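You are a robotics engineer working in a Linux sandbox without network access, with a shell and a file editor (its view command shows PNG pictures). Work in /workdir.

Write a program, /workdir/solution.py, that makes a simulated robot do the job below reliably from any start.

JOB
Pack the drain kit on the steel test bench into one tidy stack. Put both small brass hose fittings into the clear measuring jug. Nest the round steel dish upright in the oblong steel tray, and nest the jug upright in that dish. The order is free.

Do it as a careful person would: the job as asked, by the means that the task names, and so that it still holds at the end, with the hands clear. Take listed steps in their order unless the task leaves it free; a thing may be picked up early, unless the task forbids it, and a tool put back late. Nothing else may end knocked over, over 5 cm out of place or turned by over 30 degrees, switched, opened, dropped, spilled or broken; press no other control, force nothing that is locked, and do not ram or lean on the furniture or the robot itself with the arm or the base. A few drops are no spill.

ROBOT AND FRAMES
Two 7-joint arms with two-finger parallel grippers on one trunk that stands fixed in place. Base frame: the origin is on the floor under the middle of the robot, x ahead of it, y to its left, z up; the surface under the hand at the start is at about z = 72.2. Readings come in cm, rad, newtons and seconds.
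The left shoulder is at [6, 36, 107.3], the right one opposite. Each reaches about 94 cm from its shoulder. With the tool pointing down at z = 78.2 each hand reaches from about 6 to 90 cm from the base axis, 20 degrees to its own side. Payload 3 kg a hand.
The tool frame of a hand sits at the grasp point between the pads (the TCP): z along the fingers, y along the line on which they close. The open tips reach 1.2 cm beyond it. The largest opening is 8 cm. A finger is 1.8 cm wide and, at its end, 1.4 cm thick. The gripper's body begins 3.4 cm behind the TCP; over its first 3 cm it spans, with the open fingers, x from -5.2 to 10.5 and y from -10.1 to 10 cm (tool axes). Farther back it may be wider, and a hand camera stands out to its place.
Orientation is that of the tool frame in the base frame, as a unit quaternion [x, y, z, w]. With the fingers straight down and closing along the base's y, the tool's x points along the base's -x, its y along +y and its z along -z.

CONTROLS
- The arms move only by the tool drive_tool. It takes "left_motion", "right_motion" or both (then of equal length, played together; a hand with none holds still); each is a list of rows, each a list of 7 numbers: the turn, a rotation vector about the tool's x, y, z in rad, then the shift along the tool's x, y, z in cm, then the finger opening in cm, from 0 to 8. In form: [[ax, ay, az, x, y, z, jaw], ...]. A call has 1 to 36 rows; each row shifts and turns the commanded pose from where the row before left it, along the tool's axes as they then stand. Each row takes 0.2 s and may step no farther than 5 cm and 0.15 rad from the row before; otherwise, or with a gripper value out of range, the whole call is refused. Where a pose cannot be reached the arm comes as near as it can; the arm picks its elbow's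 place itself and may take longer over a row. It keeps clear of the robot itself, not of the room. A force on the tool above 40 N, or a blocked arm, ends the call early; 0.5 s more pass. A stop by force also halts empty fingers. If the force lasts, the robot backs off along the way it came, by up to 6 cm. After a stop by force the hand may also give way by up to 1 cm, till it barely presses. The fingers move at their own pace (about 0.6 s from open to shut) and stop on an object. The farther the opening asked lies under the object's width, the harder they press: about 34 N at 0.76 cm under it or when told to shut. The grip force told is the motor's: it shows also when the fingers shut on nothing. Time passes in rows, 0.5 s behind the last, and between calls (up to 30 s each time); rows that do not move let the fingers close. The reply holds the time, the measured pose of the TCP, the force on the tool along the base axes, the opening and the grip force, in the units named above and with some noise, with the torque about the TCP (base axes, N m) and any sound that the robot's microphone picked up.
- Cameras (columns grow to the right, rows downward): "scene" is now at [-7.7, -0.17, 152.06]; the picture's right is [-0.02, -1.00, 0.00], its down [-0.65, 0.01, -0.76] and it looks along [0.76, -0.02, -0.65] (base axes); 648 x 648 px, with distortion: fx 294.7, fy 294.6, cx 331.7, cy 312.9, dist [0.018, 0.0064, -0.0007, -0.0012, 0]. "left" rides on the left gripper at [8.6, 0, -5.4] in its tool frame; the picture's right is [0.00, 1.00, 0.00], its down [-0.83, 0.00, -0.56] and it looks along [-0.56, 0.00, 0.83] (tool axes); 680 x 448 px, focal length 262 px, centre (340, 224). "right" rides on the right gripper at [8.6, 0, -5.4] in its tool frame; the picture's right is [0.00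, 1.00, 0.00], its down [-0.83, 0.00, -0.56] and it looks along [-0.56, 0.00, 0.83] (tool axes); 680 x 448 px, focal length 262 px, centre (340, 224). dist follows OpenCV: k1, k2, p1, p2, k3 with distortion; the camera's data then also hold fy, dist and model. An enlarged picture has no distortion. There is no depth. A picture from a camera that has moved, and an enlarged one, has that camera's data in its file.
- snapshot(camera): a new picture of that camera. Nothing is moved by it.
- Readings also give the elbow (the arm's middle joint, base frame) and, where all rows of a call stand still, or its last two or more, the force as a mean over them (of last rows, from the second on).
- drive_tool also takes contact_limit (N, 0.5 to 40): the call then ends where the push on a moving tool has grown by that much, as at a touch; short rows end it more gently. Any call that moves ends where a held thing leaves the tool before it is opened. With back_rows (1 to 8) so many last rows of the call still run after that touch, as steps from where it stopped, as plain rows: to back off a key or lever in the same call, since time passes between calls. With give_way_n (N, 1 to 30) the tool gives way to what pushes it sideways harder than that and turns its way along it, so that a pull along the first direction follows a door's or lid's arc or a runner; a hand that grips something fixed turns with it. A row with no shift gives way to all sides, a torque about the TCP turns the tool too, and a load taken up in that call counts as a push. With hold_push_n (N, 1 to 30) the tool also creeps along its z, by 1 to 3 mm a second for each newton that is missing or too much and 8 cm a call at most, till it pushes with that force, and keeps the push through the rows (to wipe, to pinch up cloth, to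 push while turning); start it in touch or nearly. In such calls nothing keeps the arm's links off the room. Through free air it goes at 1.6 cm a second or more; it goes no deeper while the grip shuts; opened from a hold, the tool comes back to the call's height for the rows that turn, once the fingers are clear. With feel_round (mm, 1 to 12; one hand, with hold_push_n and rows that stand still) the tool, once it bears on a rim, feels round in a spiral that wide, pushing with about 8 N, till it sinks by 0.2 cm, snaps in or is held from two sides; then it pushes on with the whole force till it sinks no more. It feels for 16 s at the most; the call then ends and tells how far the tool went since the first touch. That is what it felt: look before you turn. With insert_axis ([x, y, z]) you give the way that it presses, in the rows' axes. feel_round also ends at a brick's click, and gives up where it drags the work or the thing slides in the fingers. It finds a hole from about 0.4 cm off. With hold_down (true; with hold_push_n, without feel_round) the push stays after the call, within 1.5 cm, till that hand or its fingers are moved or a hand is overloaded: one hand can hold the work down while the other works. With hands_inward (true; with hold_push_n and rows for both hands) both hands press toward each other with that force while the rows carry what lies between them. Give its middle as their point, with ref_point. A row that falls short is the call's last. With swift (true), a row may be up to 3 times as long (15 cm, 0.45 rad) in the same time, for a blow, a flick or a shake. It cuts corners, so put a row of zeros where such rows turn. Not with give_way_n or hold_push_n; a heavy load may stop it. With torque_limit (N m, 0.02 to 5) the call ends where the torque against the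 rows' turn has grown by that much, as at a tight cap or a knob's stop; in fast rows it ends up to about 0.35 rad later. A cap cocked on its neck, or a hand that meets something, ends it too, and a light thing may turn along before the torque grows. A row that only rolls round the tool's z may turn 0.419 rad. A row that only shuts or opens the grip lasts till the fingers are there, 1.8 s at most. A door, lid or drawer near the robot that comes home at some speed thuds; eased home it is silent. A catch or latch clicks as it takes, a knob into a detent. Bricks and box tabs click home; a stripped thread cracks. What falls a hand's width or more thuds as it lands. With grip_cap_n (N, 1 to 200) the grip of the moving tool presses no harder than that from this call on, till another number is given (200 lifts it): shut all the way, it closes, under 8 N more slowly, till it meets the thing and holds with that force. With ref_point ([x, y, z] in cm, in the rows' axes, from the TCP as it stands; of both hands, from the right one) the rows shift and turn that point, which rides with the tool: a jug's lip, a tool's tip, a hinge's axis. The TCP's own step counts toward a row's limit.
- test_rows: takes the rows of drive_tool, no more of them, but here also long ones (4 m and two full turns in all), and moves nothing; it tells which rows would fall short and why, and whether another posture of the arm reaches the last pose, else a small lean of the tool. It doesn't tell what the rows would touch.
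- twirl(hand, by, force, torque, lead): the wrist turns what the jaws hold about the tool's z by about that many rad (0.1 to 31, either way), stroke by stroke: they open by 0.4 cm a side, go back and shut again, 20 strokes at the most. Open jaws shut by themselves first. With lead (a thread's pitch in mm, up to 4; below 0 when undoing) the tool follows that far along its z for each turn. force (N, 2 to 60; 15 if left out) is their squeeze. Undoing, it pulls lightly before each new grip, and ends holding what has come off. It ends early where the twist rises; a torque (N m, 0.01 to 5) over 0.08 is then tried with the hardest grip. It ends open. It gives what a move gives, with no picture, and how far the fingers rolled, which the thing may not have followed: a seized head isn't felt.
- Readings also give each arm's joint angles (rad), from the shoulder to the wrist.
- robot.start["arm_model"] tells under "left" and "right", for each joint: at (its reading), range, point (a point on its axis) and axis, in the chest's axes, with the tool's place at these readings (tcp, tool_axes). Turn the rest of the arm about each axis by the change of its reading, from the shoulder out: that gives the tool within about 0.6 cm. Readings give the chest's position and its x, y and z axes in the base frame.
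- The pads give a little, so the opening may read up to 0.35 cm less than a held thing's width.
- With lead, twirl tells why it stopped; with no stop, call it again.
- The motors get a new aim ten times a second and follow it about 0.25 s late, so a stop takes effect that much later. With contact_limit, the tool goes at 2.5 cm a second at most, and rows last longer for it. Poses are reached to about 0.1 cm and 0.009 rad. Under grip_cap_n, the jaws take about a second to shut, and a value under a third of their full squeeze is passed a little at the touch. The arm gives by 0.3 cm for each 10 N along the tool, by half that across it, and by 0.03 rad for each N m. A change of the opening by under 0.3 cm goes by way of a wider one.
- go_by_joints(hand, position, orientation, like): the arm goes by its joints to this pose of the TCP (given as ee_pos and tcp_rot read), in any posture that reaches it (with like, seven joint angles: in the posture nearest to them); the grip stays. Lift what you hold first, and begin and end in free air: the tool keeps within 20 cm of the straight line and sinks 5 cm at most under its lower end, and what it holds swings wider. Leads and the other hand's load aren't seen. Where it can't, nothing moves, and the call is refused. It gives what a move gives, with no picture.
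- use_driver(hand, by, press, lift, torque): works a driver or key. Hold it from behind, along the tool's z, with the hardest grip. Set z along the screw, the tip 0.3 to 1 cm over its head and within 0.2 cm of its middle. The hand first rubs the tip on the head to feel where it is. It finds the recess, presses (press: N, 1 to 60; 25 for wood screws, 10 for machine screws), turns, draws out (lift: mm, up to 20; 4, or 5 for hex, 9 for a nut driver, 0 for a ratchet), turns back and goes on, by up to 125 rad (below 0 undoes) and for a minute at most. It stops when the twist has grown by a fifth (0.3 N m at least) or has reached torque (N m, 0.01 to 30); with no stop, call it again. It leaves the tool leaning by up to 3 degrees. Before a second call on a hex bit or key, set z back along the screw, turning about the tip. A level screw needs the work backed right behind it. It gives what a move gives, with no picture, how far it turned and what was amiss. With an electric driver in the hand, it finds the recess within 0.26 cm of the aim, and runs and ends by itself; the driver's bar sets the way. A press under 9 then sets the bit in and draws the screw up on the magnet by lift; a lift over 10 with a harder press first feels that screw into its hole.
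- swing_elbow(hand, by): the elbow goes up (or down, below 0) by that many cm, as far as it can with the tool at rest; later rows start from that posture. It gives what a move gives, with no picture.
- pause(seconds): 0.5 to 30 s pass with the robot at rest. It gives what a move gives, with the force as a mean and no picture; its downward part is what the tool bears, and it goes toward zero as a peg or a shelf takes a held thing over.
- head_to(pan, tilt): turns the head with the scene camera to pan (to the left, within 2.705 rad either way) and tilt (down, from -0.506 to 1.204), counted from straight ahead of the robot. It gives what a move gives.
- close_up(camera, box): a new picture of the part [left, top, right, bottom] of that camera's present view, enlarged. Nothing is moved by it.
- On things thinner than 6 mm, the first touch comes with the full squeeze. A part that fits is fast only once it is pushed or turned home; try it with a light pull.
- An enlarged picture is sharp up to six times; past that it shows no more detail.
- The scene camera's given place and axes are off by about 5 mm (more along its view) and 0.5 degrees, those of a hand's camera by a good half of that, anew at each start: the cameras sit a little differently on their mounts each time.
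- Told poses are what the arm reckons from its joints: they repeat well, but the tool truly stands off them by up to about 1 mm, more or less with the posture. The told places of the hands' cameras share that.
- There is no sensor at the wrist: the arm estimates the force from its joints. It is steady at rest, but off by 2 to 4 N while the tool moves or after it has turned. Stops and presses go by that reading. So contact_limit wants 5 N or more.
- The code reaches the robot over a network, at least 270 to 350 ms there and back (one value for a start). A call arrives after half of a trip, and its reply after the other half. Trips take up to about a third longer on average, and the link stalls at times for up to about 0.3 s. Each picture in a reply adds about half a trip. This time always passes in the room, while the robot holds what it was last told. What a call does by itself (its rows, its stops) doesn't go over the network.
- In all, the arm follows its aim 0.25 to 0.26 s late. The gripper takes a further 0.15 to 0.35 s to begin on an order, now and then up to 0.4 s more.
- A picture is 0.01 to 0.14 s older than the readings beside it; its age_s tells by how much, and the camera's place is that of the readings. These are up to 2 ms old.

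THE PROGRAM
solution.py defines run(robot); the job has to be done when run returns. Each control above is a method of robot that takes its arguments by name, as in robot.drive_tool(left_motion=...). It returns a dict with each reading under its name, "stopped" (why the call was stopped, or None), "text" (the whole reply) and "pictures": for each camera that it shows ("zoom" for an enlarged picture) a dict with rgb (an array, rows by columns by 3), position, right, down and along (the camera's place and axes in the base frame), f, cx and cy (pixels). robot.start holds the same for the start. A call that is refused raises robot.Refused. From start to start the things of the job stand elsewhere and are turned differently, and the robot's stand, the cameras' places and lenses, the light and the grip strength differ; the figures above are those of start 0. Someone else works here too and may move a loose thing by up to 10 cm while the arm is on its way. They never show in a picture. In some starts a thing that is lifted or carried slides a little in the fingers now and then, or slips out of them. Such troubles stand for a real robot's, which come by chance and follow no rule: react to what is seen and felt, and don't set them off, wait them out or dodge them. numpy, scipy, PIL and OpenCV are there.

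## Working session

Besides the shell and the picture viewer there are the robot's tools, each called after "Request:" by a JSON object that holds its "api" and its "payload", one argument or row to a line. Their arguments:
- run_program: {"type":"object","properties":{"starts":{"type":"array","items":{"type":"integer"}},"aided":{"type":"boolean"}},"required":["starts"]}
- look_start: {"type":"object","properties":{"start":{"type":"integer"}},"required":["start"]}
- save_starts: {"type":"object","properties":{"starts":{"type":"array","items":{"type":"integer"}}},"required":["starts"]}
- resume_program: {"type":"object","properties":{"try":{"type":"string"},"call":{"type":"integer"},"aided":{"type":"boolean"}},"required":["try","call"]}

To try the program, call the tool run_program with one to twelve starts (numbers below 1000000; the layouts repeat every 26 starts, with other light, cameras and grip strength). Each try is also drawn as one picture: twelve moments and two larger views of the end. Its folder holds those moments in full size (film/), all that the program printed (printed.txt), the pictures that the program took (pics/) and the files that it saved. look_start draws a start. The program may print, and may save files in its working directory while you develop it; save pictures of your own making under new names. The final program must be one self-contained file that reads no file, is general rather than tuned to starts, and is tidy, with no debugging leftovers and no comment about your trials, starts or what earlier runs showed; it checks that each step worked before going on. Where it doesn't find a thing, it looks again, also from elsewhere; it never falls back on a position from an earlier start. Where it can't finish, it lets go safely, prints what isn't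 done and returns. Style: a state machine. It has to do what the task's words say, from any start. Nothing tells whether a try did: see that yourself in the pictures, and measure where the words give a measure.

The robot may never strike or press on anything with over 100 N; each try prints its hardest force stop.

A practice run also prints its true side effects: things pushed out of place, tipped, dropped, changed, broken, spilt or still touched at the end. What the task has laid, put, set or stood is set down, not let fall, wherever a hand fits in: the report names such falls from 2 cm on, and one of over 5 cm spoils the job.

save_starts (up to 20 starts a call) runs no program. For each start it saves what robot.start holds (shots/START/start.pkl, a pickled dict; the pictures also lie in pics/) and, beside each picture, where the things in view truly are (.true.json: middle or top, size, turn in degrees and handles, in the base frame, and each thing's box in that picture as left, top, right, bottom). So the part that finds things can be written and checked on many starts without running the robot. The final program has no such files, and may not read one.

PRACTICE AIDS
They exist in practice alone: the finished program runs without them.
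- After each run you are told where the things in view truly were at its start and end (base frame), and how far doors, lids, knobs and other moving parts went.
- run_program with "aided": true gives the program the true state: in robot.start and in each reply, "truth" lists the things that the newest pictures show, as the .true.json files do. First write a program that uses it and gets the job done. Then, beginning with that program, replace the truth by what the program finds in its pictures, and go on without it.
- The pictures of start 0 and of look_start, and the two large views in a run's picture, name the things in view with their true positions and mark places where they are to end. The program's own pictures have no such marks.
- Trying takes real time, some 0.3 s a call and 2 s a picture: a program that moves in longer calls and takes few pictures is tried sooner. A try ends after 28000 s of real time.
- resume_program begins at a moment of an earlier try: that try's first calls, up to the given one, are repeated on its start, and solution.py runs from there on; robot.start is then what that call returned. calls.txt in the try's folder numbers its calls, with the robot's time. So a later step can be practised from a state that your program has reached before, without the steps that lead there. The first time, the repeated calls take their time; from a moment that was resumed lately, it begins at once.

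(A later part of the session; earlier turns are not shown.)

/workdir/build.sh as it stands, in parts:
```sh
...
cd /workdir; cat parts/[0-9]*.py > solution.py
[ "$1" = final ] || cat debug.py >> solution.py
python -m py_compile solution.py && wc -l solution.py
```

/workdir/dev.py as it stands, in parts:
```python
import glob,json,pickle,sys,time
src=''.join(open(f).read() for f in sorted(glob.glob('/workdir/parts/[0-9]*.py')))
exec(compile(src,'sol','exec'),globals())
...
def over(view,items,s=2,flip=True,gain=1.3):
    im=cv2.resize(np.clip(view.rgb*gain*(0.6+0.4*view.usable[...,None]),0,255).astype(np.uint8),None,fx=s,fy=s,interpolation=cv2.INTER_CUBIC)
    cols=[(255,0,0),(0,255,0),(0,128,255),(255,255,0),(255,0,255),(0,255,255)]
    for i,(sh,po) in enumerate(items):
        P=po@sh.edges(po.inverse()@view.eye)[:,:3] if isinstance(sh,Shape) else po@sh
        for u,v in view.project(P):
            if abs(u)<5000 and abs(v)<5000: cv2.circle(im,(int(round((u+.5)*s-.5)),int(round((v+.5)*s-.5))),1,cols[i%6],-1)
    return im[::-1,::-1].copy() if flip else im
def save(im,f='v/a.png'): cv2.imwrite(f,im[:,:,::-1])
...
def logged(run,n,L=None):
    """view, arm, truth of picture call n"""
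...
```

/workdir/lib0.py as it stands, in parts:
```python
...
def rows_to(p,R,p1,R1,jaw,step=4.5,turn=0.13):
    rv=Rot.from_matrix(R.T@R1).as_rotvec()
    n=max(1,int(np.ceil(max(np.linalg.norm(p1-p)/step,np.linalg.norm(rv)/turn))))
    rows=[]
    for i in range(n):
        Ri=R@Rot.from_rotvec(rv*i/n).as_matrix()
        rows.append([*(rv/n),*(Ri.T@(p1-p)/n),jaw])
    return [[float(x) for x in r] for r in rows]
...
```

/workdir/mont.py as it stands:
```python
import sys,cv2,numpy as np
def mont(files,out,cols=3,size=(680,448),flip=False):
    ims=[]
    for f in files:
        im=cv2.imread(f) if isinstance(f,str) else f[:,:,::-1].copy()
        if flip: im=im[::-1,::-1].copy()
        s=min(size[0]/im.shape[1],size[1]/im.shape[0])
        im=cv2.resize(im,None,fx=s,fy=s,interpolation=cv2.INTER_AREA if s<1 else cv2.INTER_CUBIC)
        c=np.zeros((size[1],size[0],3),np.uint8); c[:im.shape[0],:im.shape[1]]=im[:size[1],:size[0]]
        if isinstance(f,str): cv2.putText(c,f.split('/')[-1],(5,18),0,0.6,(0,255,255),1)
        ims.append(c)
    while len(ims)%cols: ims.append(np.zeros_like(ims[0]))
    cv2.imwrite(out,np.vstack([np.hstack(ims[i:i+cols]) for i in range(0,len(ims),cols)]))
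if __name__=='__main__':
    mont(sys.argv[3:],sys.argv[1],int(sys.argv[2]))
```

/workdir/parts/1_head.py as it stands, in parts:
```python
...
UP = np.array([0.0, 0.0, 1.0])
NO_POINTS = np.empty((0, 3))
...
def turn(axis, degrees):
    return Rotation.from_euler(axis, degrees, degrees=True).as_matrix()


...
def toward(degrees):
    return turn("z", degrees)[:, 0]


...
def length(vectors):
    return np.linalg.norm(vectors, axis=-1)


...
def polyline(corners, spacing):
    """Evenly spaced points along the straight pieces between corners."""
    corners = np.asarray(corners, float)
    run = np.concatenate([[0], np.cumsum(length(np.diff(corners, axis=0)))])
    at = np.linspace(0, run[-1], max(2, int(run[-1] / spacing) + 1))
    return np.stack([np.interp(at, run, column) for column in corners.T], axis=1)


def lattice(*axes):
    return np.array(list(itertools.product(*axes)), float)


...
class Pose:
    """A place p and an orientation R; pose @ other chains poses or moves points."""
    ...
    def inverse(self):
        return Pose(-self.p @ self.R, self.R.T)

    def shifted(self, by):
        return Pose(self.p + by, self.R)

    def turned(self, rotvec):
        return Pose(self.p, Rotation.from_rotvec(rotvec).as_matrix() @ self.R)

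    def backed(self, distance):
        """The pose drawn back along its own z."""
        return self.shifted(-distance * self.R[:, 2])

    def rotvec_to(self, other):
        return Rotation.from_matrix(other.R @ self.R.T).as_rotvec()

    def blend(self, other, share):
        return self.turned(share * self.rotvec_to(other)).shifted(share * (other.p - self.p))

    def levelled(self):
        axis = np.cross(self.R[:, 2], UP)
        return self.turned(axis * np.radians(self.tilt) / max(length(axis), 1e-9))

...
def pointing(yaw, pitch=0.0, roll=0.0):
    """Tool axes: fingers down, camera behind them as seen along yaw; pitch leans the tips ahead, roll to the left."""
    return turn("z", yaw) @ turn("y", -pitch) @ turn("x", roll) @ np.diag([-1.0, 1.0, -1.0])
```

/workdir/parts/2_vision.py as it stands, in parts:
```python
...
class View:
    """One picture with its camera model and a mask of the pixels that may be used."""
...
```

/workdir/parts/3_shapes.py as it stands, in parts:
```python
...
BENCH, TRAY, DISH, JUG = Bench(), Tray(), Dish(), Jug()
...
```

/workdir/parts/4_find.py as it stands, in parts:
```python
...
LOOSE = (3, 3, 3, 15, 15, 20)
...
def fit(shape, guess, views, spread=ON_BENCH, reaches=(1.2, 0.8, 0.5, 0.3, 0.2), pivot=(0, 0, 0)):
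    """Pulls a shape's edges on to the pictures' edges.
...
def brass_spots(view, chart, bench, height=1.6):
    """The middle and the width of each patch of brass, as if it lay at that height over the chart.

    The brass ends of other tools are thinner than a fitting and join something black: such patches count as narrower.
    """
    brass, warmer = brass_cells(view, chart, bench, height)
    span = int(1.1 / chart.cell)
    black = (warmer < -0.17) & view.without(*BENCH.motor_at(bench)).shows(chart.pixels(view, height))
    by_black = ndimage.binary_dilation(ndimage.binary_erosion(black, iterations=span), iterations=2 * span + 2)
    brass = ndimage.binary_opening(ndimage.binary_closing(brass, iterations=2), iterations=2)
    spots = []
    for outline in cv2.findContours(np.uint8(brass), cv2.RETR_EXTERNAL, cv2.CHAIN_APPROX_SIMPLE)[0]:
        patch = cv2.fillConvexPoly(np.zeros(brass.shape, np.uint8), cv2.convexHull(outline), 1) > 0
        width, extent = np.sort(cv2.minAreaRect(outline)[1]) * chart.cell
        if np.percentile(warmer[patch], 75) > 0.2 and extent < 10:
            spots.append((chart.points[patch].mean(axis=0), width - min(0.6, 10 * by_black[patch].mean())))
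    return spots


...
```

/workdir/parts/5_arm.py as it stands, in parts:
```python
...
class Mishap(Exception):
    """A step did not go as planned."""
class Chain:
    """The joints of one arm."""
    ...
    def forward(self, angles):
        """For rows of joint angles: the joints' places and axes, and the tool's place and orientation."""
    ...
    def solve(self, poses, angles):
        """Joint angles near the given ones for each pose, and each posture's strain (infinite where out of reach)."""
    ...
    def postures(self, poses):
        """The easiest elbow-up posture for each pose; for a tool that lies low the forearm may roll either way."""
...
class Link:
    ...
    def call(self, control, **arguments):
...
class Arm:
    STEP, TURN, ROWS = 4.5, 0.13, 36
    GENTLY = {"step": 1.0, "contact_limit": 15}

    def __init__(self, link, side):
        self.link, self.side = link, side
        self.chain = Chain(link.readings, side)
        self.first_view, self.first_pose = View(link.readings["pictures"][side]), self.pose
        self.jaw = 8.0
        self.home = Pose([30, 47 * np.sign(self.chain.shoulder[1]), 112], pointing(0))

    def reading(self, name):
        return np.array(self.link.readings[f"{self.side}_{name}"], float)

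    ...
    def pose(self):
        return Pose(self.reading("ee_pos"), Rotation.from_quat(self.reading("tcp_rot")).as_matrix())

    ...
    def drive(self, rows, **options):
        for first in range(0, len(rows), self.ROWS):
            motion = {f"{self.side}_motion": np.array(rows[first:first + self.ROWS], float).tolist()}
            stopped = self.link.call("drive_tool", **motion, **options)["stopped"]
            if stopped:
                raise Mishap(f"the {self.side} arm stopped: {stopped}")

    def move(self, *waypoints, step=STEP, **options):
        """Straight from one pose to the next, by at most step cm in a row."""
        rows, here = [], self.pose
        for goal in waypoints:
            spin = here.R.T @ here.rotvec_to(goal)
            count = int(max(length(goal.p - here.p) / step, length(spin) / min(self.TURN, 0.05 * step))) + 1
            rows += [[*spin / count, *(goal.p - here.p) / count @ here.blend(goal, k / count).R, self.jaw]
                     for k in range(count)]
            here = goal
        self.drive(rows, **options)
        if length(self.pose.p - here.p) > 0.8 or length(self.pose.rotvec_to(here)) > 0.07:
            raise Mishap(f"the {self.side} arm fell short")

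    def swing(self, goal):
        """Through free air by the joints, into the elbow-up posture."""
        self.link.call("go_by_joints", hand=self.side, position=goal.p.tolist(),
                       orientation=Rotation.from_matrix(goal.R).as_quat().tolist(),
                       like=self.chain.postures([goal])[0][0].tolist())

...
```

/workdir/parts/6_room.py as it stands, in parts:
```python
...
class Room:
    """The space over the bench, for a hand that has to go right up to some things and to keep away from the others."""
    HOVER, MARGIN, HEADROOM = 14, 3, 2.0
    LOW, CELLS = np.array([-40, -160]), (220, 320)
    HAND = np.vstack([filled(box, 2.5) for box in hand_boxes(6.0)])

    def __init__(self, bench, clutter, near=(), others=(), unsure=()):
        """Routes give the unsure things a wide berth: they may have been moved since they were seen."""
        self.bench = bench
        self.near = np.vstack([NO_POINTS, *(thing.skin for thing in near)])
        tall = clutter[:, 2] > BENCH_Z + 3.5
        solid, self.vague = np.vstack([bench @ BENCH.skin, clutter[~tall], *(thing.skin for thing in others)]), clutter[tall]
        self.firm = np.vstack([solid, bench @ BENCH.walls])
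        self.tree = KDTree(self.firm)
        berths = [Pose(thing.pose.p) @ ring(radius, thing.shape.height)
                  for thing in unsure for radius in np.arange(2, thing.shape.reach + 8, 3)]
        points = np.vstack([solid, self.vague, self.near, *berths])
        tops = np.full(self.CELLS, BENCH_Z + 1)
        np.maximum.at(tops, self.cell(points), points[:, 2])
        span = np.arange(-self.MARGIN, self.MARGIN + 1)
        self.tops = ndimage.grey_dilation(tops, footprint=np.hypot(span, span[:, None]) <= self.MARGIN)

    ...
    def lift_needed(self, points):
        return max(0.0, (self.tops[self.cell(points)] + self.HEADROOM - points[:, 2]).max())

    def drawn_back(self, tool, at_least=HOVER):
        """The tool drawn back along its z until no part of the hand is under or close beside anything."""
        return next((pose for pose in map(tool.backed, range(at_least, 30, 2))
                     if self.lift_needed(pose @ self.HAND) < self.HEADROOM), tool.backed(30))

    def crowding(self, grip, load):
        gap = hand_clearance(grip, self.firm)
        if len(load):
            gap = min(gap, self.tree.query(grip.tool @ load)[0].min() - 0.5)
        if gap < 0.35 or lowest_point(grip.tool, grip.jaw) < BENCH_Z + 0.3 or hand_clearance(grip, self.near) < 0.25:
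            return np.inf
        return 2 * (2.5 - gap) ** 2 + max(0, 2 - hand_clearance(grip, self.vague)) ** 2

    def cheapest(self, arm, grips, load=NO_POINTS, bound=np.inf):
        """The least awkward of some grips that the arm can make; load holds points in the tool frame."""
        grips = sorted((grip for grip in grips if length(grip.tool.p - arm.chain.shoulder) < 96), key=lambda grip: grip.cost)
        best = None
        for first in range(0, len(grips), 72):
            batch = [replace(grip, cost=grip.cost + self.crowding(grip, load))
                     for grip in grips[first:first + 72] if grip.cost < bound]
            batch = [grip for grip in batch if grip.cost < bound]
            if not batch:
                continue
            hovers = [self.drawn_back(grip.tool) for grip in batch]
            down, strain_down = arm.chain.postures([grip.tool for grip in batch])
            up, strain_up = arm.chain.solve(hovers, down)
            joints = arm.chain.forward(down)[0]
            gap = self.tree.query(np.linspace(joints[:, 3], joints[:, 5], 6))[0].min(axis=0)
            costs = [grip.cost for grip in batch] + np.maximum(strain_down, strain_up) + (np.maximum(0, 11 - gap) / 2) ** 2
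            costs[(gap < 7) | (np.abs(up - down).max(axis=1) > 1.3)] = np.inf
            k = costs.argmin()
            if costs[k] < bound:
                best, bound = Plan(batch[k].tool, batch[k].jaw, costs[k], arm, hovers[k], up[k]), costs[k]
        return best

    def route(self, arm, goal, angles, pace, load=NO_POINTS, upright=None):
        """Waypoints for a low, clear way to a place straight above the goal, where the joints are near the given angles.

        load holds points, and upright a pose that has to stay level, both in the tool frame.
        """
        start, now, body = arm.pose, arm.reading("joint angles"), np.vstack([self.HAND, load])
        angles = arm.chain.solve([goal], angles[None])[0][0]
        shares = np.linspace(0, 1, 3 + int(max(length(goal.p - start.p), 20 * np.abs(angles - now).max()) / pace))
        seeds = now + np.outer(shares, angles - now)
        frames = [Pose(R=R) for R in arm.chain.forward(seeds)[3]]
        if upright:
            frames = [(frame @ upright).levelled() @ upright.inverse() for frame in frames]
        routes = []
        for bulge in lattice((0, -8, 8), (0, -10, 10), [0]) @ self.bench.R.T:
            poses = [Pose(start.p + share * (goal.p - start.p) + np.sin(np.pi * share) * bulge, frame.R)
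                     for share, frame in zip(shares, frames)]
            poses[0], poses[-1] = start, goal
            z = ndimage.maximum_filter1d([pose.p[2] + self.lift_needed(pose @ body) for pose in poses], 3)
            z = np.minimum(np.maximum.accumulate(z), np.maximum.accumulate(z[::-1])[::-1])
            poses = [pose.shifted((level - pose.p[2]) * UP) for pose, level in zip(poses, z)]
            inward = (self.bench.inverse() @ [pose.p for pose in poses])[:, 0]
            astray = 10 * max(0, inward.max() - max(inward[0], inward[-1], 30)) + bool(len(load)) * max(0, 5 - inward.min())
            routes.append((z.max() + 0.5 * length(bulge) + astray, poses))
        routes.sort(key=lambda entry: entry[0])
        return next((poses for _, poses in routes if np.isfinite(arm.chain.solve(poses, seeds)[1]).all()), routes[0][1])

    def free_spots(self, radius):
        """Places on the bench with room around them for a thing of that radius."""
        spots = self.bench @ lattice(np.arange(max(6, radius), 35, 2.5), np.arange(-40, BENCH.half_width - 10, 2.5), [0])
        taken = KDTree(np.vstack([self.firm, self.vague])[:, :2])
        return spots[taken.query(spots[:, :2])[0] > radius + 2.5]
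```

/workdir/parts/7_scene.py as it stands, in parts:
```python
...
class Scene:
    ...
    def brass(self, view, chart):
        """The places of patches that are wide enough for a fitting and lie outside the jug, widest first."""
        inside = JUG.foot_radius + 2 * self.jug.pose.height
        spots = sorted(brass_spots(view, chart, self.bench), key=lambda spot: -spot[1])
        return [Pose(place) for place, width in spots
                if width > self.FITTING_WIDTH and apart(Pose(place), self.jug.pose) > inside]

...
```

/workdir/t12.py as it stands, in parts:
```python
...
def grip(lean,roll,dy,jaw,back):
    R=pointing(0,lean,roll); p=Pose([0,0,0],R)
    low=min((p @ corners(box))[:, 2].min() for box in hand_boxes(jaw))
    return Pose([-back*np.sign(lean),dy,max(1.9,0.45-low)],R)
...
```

View /workdir/runs/025_start3/film.png

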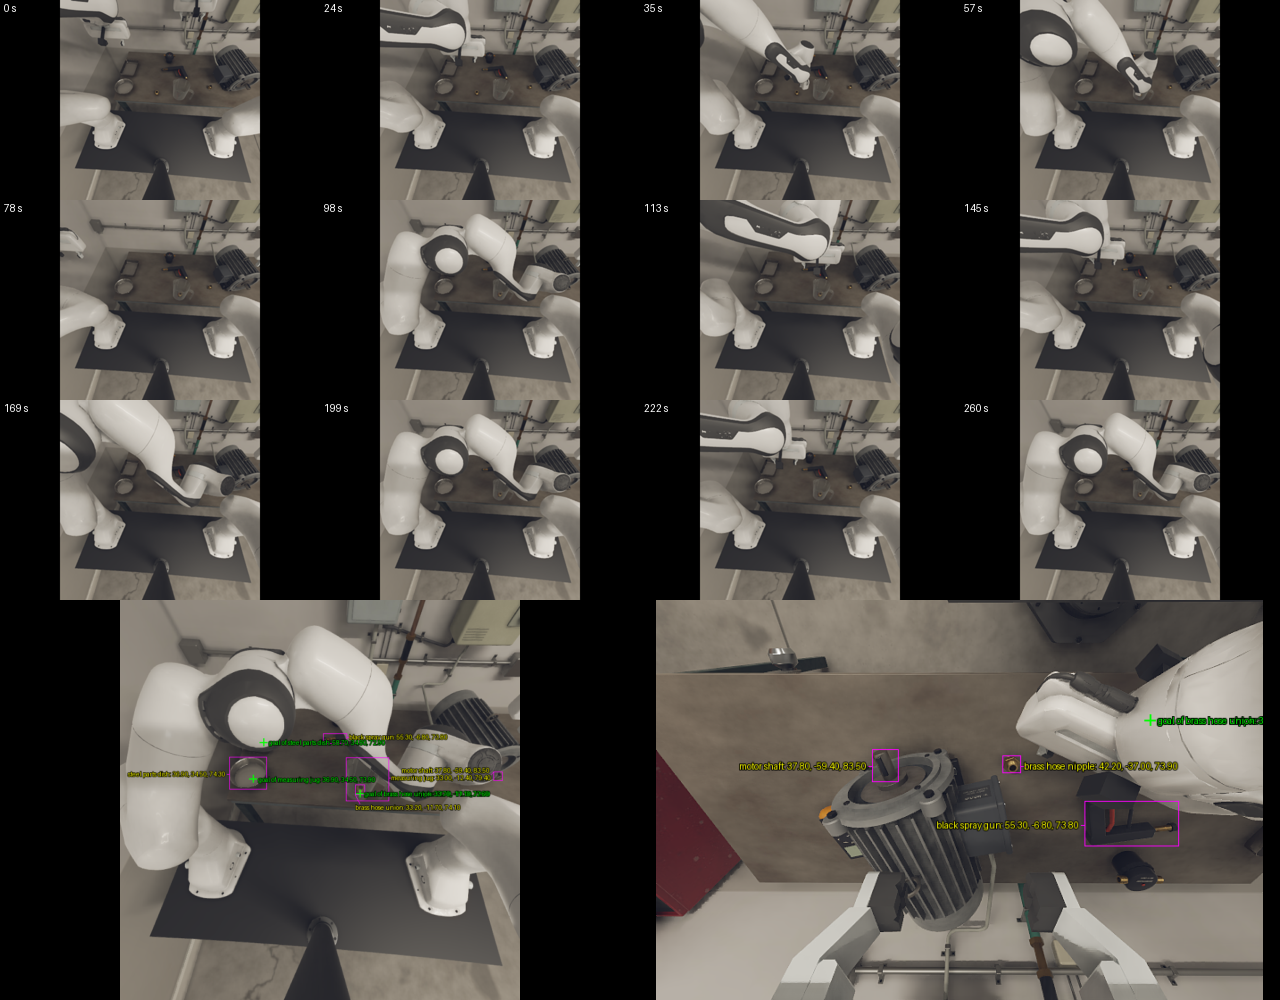

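```bash
cd /workdir && cat > t18.py <<'E'
from dev import *
def jugpose(th):
    t,m=th['jug'],th['measuring jug']; top=np.array(t['top']); c=np.array(m['centre'])-1.5*toward(t['yaw'])
    z=(c-top)/length(c-top); R=Pose(R=turn('z',t['yaw'])).turned(np.cross(UP,z)).R
    return Pose(top-0.4*z,R)
if __name__=='__main__':
  ims=[]
  for run,n in (('025_start16',83),('025_start16',114),('025_start4',142),('024_start0',113)):
    v,arm,th=logged(run,n); P=jugpose(th)
    m=fit(JUG,P,[v],LOOSE); m2=fit(JUG,P,[v],LOOSE,(0.5,0.3,0.2)); print(P.tilt,m.share,m.pose.p-P.p,m.pose.tilt,'|',m2.share,m2.pose.p-P.p,m2.pose.tilt)
    im=over(v,[(JUG,P),(JUG,m2.pose)],1.1); ims.append(cv2.resize(im,(750,int(750*im.shape[0]/im.shape[1]))))
  H=max(i.shape[0] for i in ims); ims=[np.pad(i,((0,H-i.shape[0]),(0,0),(0,0))) for i in ims]
  save(np.vstack([np.hstack(ims[:2]),np.hstack(ims[2:])]))
E
python3 t18.py
```

```text
2.471995085558189 0.3602139002397281 [ 0.4   0.05 -0.76] 2.9620775135082584 | 0.30856362506604673 [0.1  0.33 0.32] 2.7929213704560847
8.58935837970604 0.400901799298339 [ 0.31 -0.06 -0.67] 7.593134364719616 | 0.24430571588863673 [ 0.31 -0.02 -0.67] 9.859606442823997
0.6804045780290208 0.30716260661622075 [-0.48 -1.04  0.31] 4.1038920004873685 | 0.49861544307261474 [-0.33 -0.11  0.18] 0.8535278997698804
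1.1616880234230786 0.2803503218110346 [-0.48 -1.43  0.47] 7.3876398560023 | 0.5093602293567516 [-0.05 -0.01 -0.1 ] 1.4484888318209894
```

View /workdir/v/a.png

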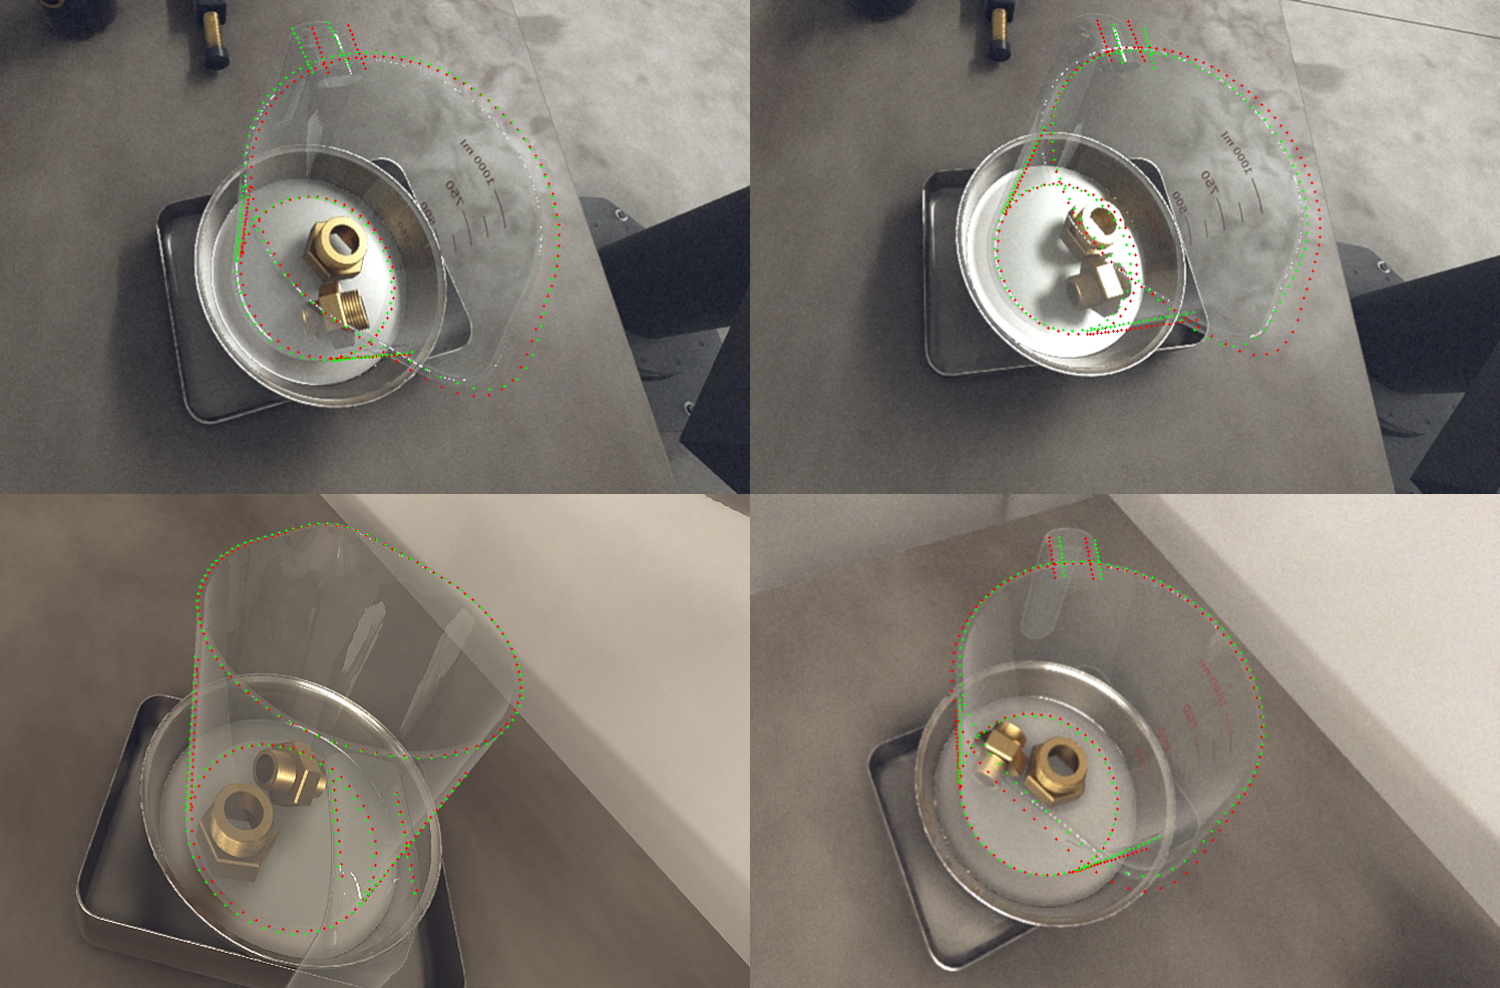

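```bash
cd /workdir && cp -r parts parts_v1 && cat > edit.py <<'E'
def sub(f,a,b):
    f='/workdir/parts/'+f if not f.endswith('debug.py') else f
    s=open(f).read(); assert s.count(a)==1,(f,a,s.count(a)); open(f,'w').write(s.replace(a,b))
def between(f,a,b,new):
    """replace from the start of a up to (not including) b"""
    f='/workdir/parts/'+f if not f.endswith('debug.py') else f
    s=open(f).read(); assert s.count(a)==1,(f,a,s.count(a)); i=s.index(a); j=s.index(b,i+1) if b else len(s)
    open(f,'w').write(s[:i]+new+s[j:])
E
python3 - <<'E'
from edit import *
# colour
sub('4_find.py','''    The brass ends of other tools are thinner than a fitting and join something black: such patches count as narrower.
''','''    Orange plastic is far warmer than brass. The brass ends of other tools are thinner than a fitting and join
    something black: such patches count as narrower.
''')
sub('4_find.py','''        if np.percentile(warmer[patch], 75) > 0.2 and extent < 10:''','''        if np.percentile(warmer[patch], 75) > 0.2 and warmer[patch].max() < 0.7 and extent < 10:''')
# arm
between('5_arm.py','    def __init__(self, link, side):','    def reading','''    HOMES = {"left": (30, 47, 112), "right": (20, -62, 112)}

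    def __init__(self, link, side):
        self.link, self.side = link, side
        self.chain = Chain(link.readings, side)
        self.first_view, self.first_pose = View(link.readings["pictures"][side]), self.pose
        self.jaw = 8.0
        self.home = Pose(self.HOMES[side], pointing(0))
        self.home_angles = self.chain.postures([self.home])[0][0]
        self.column = polyline([self.chain.shoulder - 33 * UP, self.chain.shoulder], 2)
        self.parked = polyline([*self.chain.forward(self.home_angles[None])[0][0], self.home.p], 2)

''')
sub('5_arm.py','''"contact_limit": 15}

    HOMES''','''"contact_limit": 15}
    HOMES''')
between('5_arm.py','    def move(self','    def swing','''    def rows_to(self, waypoints, step, turn):
        """Rows that go straight from one pose to the next, by at most step cm and turn rad each."""
        rows, here = [], self.pose
        for goal in waypoints:
            spin = here.R.T @ here.rotvec_to(goal)
            count = int(max(length(goal.p - here.p) / step, length(spin) / turn)) + 1
            rows += [[*spin / count, *(goal.p - here.p) / count @ here.blend(goal, k / count).R, self.jaw]
                     for k in range(count)]
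            here = goal
        return np.array(rows).tolist()

    def can_follow(self, way, onward):
        """Asks the robot whether the arm gets along a way and then to some onward poses."""
        way = [way[k] for k in np.unique(np.linspace(0, len(way) - 1, self.ROWS - len(onward)).astype(int))]
        rows = self.rows_to([*way, *onward], np.inf, np.inf)
        return "fall short" not in self.link.call("test_rows", **{f"{self.side}_motion": rows})["text"]

    def move(self, *waypoints, step=STEP, **options):
        self.drive(self.rows_to(waypoints, step, min(self.TURN, 0.05 * step)), **options)
        if length(self.pose.p - waypoints[-1].p) > 0.8 or length(self.pose.rotvec_to(waypoints[-1])) > 0.07:
            raise Mishap(f"the {self.side} arm fell short")

''')
# room
sub('6_room.py','''    def __init__(self, bench, clutter, near=(), others=(), unsure=()):
        """Routes give the unsure things a wide berth: they may have been moved since they were seen."""
        self.bench = bench
''','''    def __init__(self, bench, arms, clutter, near=(), others=(), unsure=()):
        """Routes give the unsure things a wide berth: they may have been moved since they were seen."""
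        self.bench = bench
        self.robot = {arm: KDTree(np.vstack([arm.column, other.column, other.parked]))
                      for arm, other in itertools.permutations(arms)}
''')
between('6_room.py','    def drawn_back','    def crowding','''    def drawn_back(self, tool, at_least):
        """The tool drawn back along its z until no part of the hand is under or close beside anything."""
        return next((pose for pose in map(tool.backed, range(at_least, 30))
                     if self.lift_needed(pose @ self.HAND) < self.HEADROOM), tool.backed(30))

    def hover(self, tool):
        """Where the hand looks at the work before it goes in; a hand that lies low has less room behind it."""
        return self.drawn_back(tool, 14 if tool.tilt > 140 else 8)

''')
sub('6_room.py','    HOVER, MARGIN, HEADROOM = 14, 3, 2.0','    MARGIN, HEADROOM = 3, 2.0')
between('6_room.py','            hovers = [self.drawn_back','            k = costs.argmin()','''            hovers = [self.hover(grip.tool) for grip in batch]
            down, strain_down = arm.chain.postures([grip.tool for grip in batch])
            up, strain_up = arm.chain.solve(hovers, down)
            joints = arm.chain.forward(down)[0]
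            forearm_gap = self.tree.query(np.linspace(joints[:, 3], joints[:, 5], 6))[0].min(axis=0)
            robot_gap = self.robot[arm].query([hover @ self.HAND[::7] for hover in hovers])[0].min(axis=1)
            costs = ([grip.cost for grip in batch] + np.maximum(strain_down, strain_up)
                     + (np.maximum(0, 11 - forearm_gap) / 2) ** 2 + (np.maximum(0, 17 - robot_gap) / 2.5) ** 2)
            costs[(forearm_gap < 7) | (robot_gap < 11) | (np.abs(up - down).max(axis=1) > 1.3)] = np.inf
''')
between('6_room.py','    def route','    def free_spots','''    def routes(self, arm, goal, angles, pace, load=NO_POINTS, upright=None):
        """Clear ways to a place straight above the goal, where the joints are near the given angles; the lowest first.

        load holds points, and upright a pose that has to stay level, both in the tool frame.
        """
        start, now, body = arm.pose, arm.reading("joint angles"), np.vstack([self.HAND, load])
        angles = arm.chain.solve([goal], angles[None])[0][0]
        shares = np.linspace(0, 1, 3 + int(max(length(goal.p - start.p), 20 * np.abs(angles - now).max()) / pace))
        frames = [Pose(R=R) for R in arm.chain.forward(now + np.outer(shares, angles - now))[3]]
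        if upright:
            frames = [(frame @ upright).levelled() @ upright.inverse() for frame in frames]
        routes = []
        for bulge in lattice((0, -8, 8, 18), (0, -10, 10), [0]) @ self.bench.R.T:
            poses = [Pose(start.p + share * (goal.p - start.p) + np.sin(np.pi * share) * bulge, frame.R)
                     for share, frame in zip(shares, frames)]
            poses[0], poses[-1] = start, goal
            z = ndimage.maximum_filter1d([pose.p[2] + self.lift_needed(pose @ body) for pose in poses], 3)
            z = np.minimum(np.maximum.accumulate(z), np.maximum.accumulate(z[::-1])[::-1])
            poses = [pose.shifted((level - pose.p[2]) * UP) for pose, level in zip(poses, z)]
            inward = (self.bench.inverse() @ [pose.p for pose in poses])[:, 0]
            if inward.max() < max(inward[0], inward[-1], 30) + 1:
                routes.append((z.max() + 0.5 * length(bulge) + bool(len(load)) * max(0, 5 - inward.min()), poses))
        return [poses for _, poses in sorted(routes, key=lambda entry: entry[0])]

    def route(self, arm, goal, angles, onward=(), **details):
        """The first of these ways along which the arm gets to the goal and to some onward poses."""
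        for poses in self.routes(arm, goal, angles, **details):
            if arm.can_follow(poses, [goal, *onward]):
                return poses
        raise Mishap(f"the {arm.side} arm finds no way there")

''')
E
grep -n "drawn_back\|\.route(" parts/*.py
```

```text
parts/6_room.py:68:    def drawn_back(self, tool, at_least):
parts/6_room.py:75:        return self.drawn_back(tool, 14 if tool.tilt > 140 else 8)
parts/8_job.py:149:        arm.move(*room.route(arm, goal, angles, pace=3.0))
parts/8_job.py:176:        arm.move(self.scene.room().drawn_back(arm.pose), step=1.5)
parts/8_job.py:253:        clear = self.scene.room(without=[self.thing]).drawn_back(arm.pose, 4) if self.has_fitting else arm.pose.shifted(4 * UP)
parts/8_job.py:267:        arm.move(*room.route(arm, self.plan.tool, self.plan.angles, 1.8, self.hold.inverse() @ thing.shape.skin,
parts/8_job.py:334:        arm.move(self.scene.room().drawn_back(arm.pose, 4), step=1.5)
```

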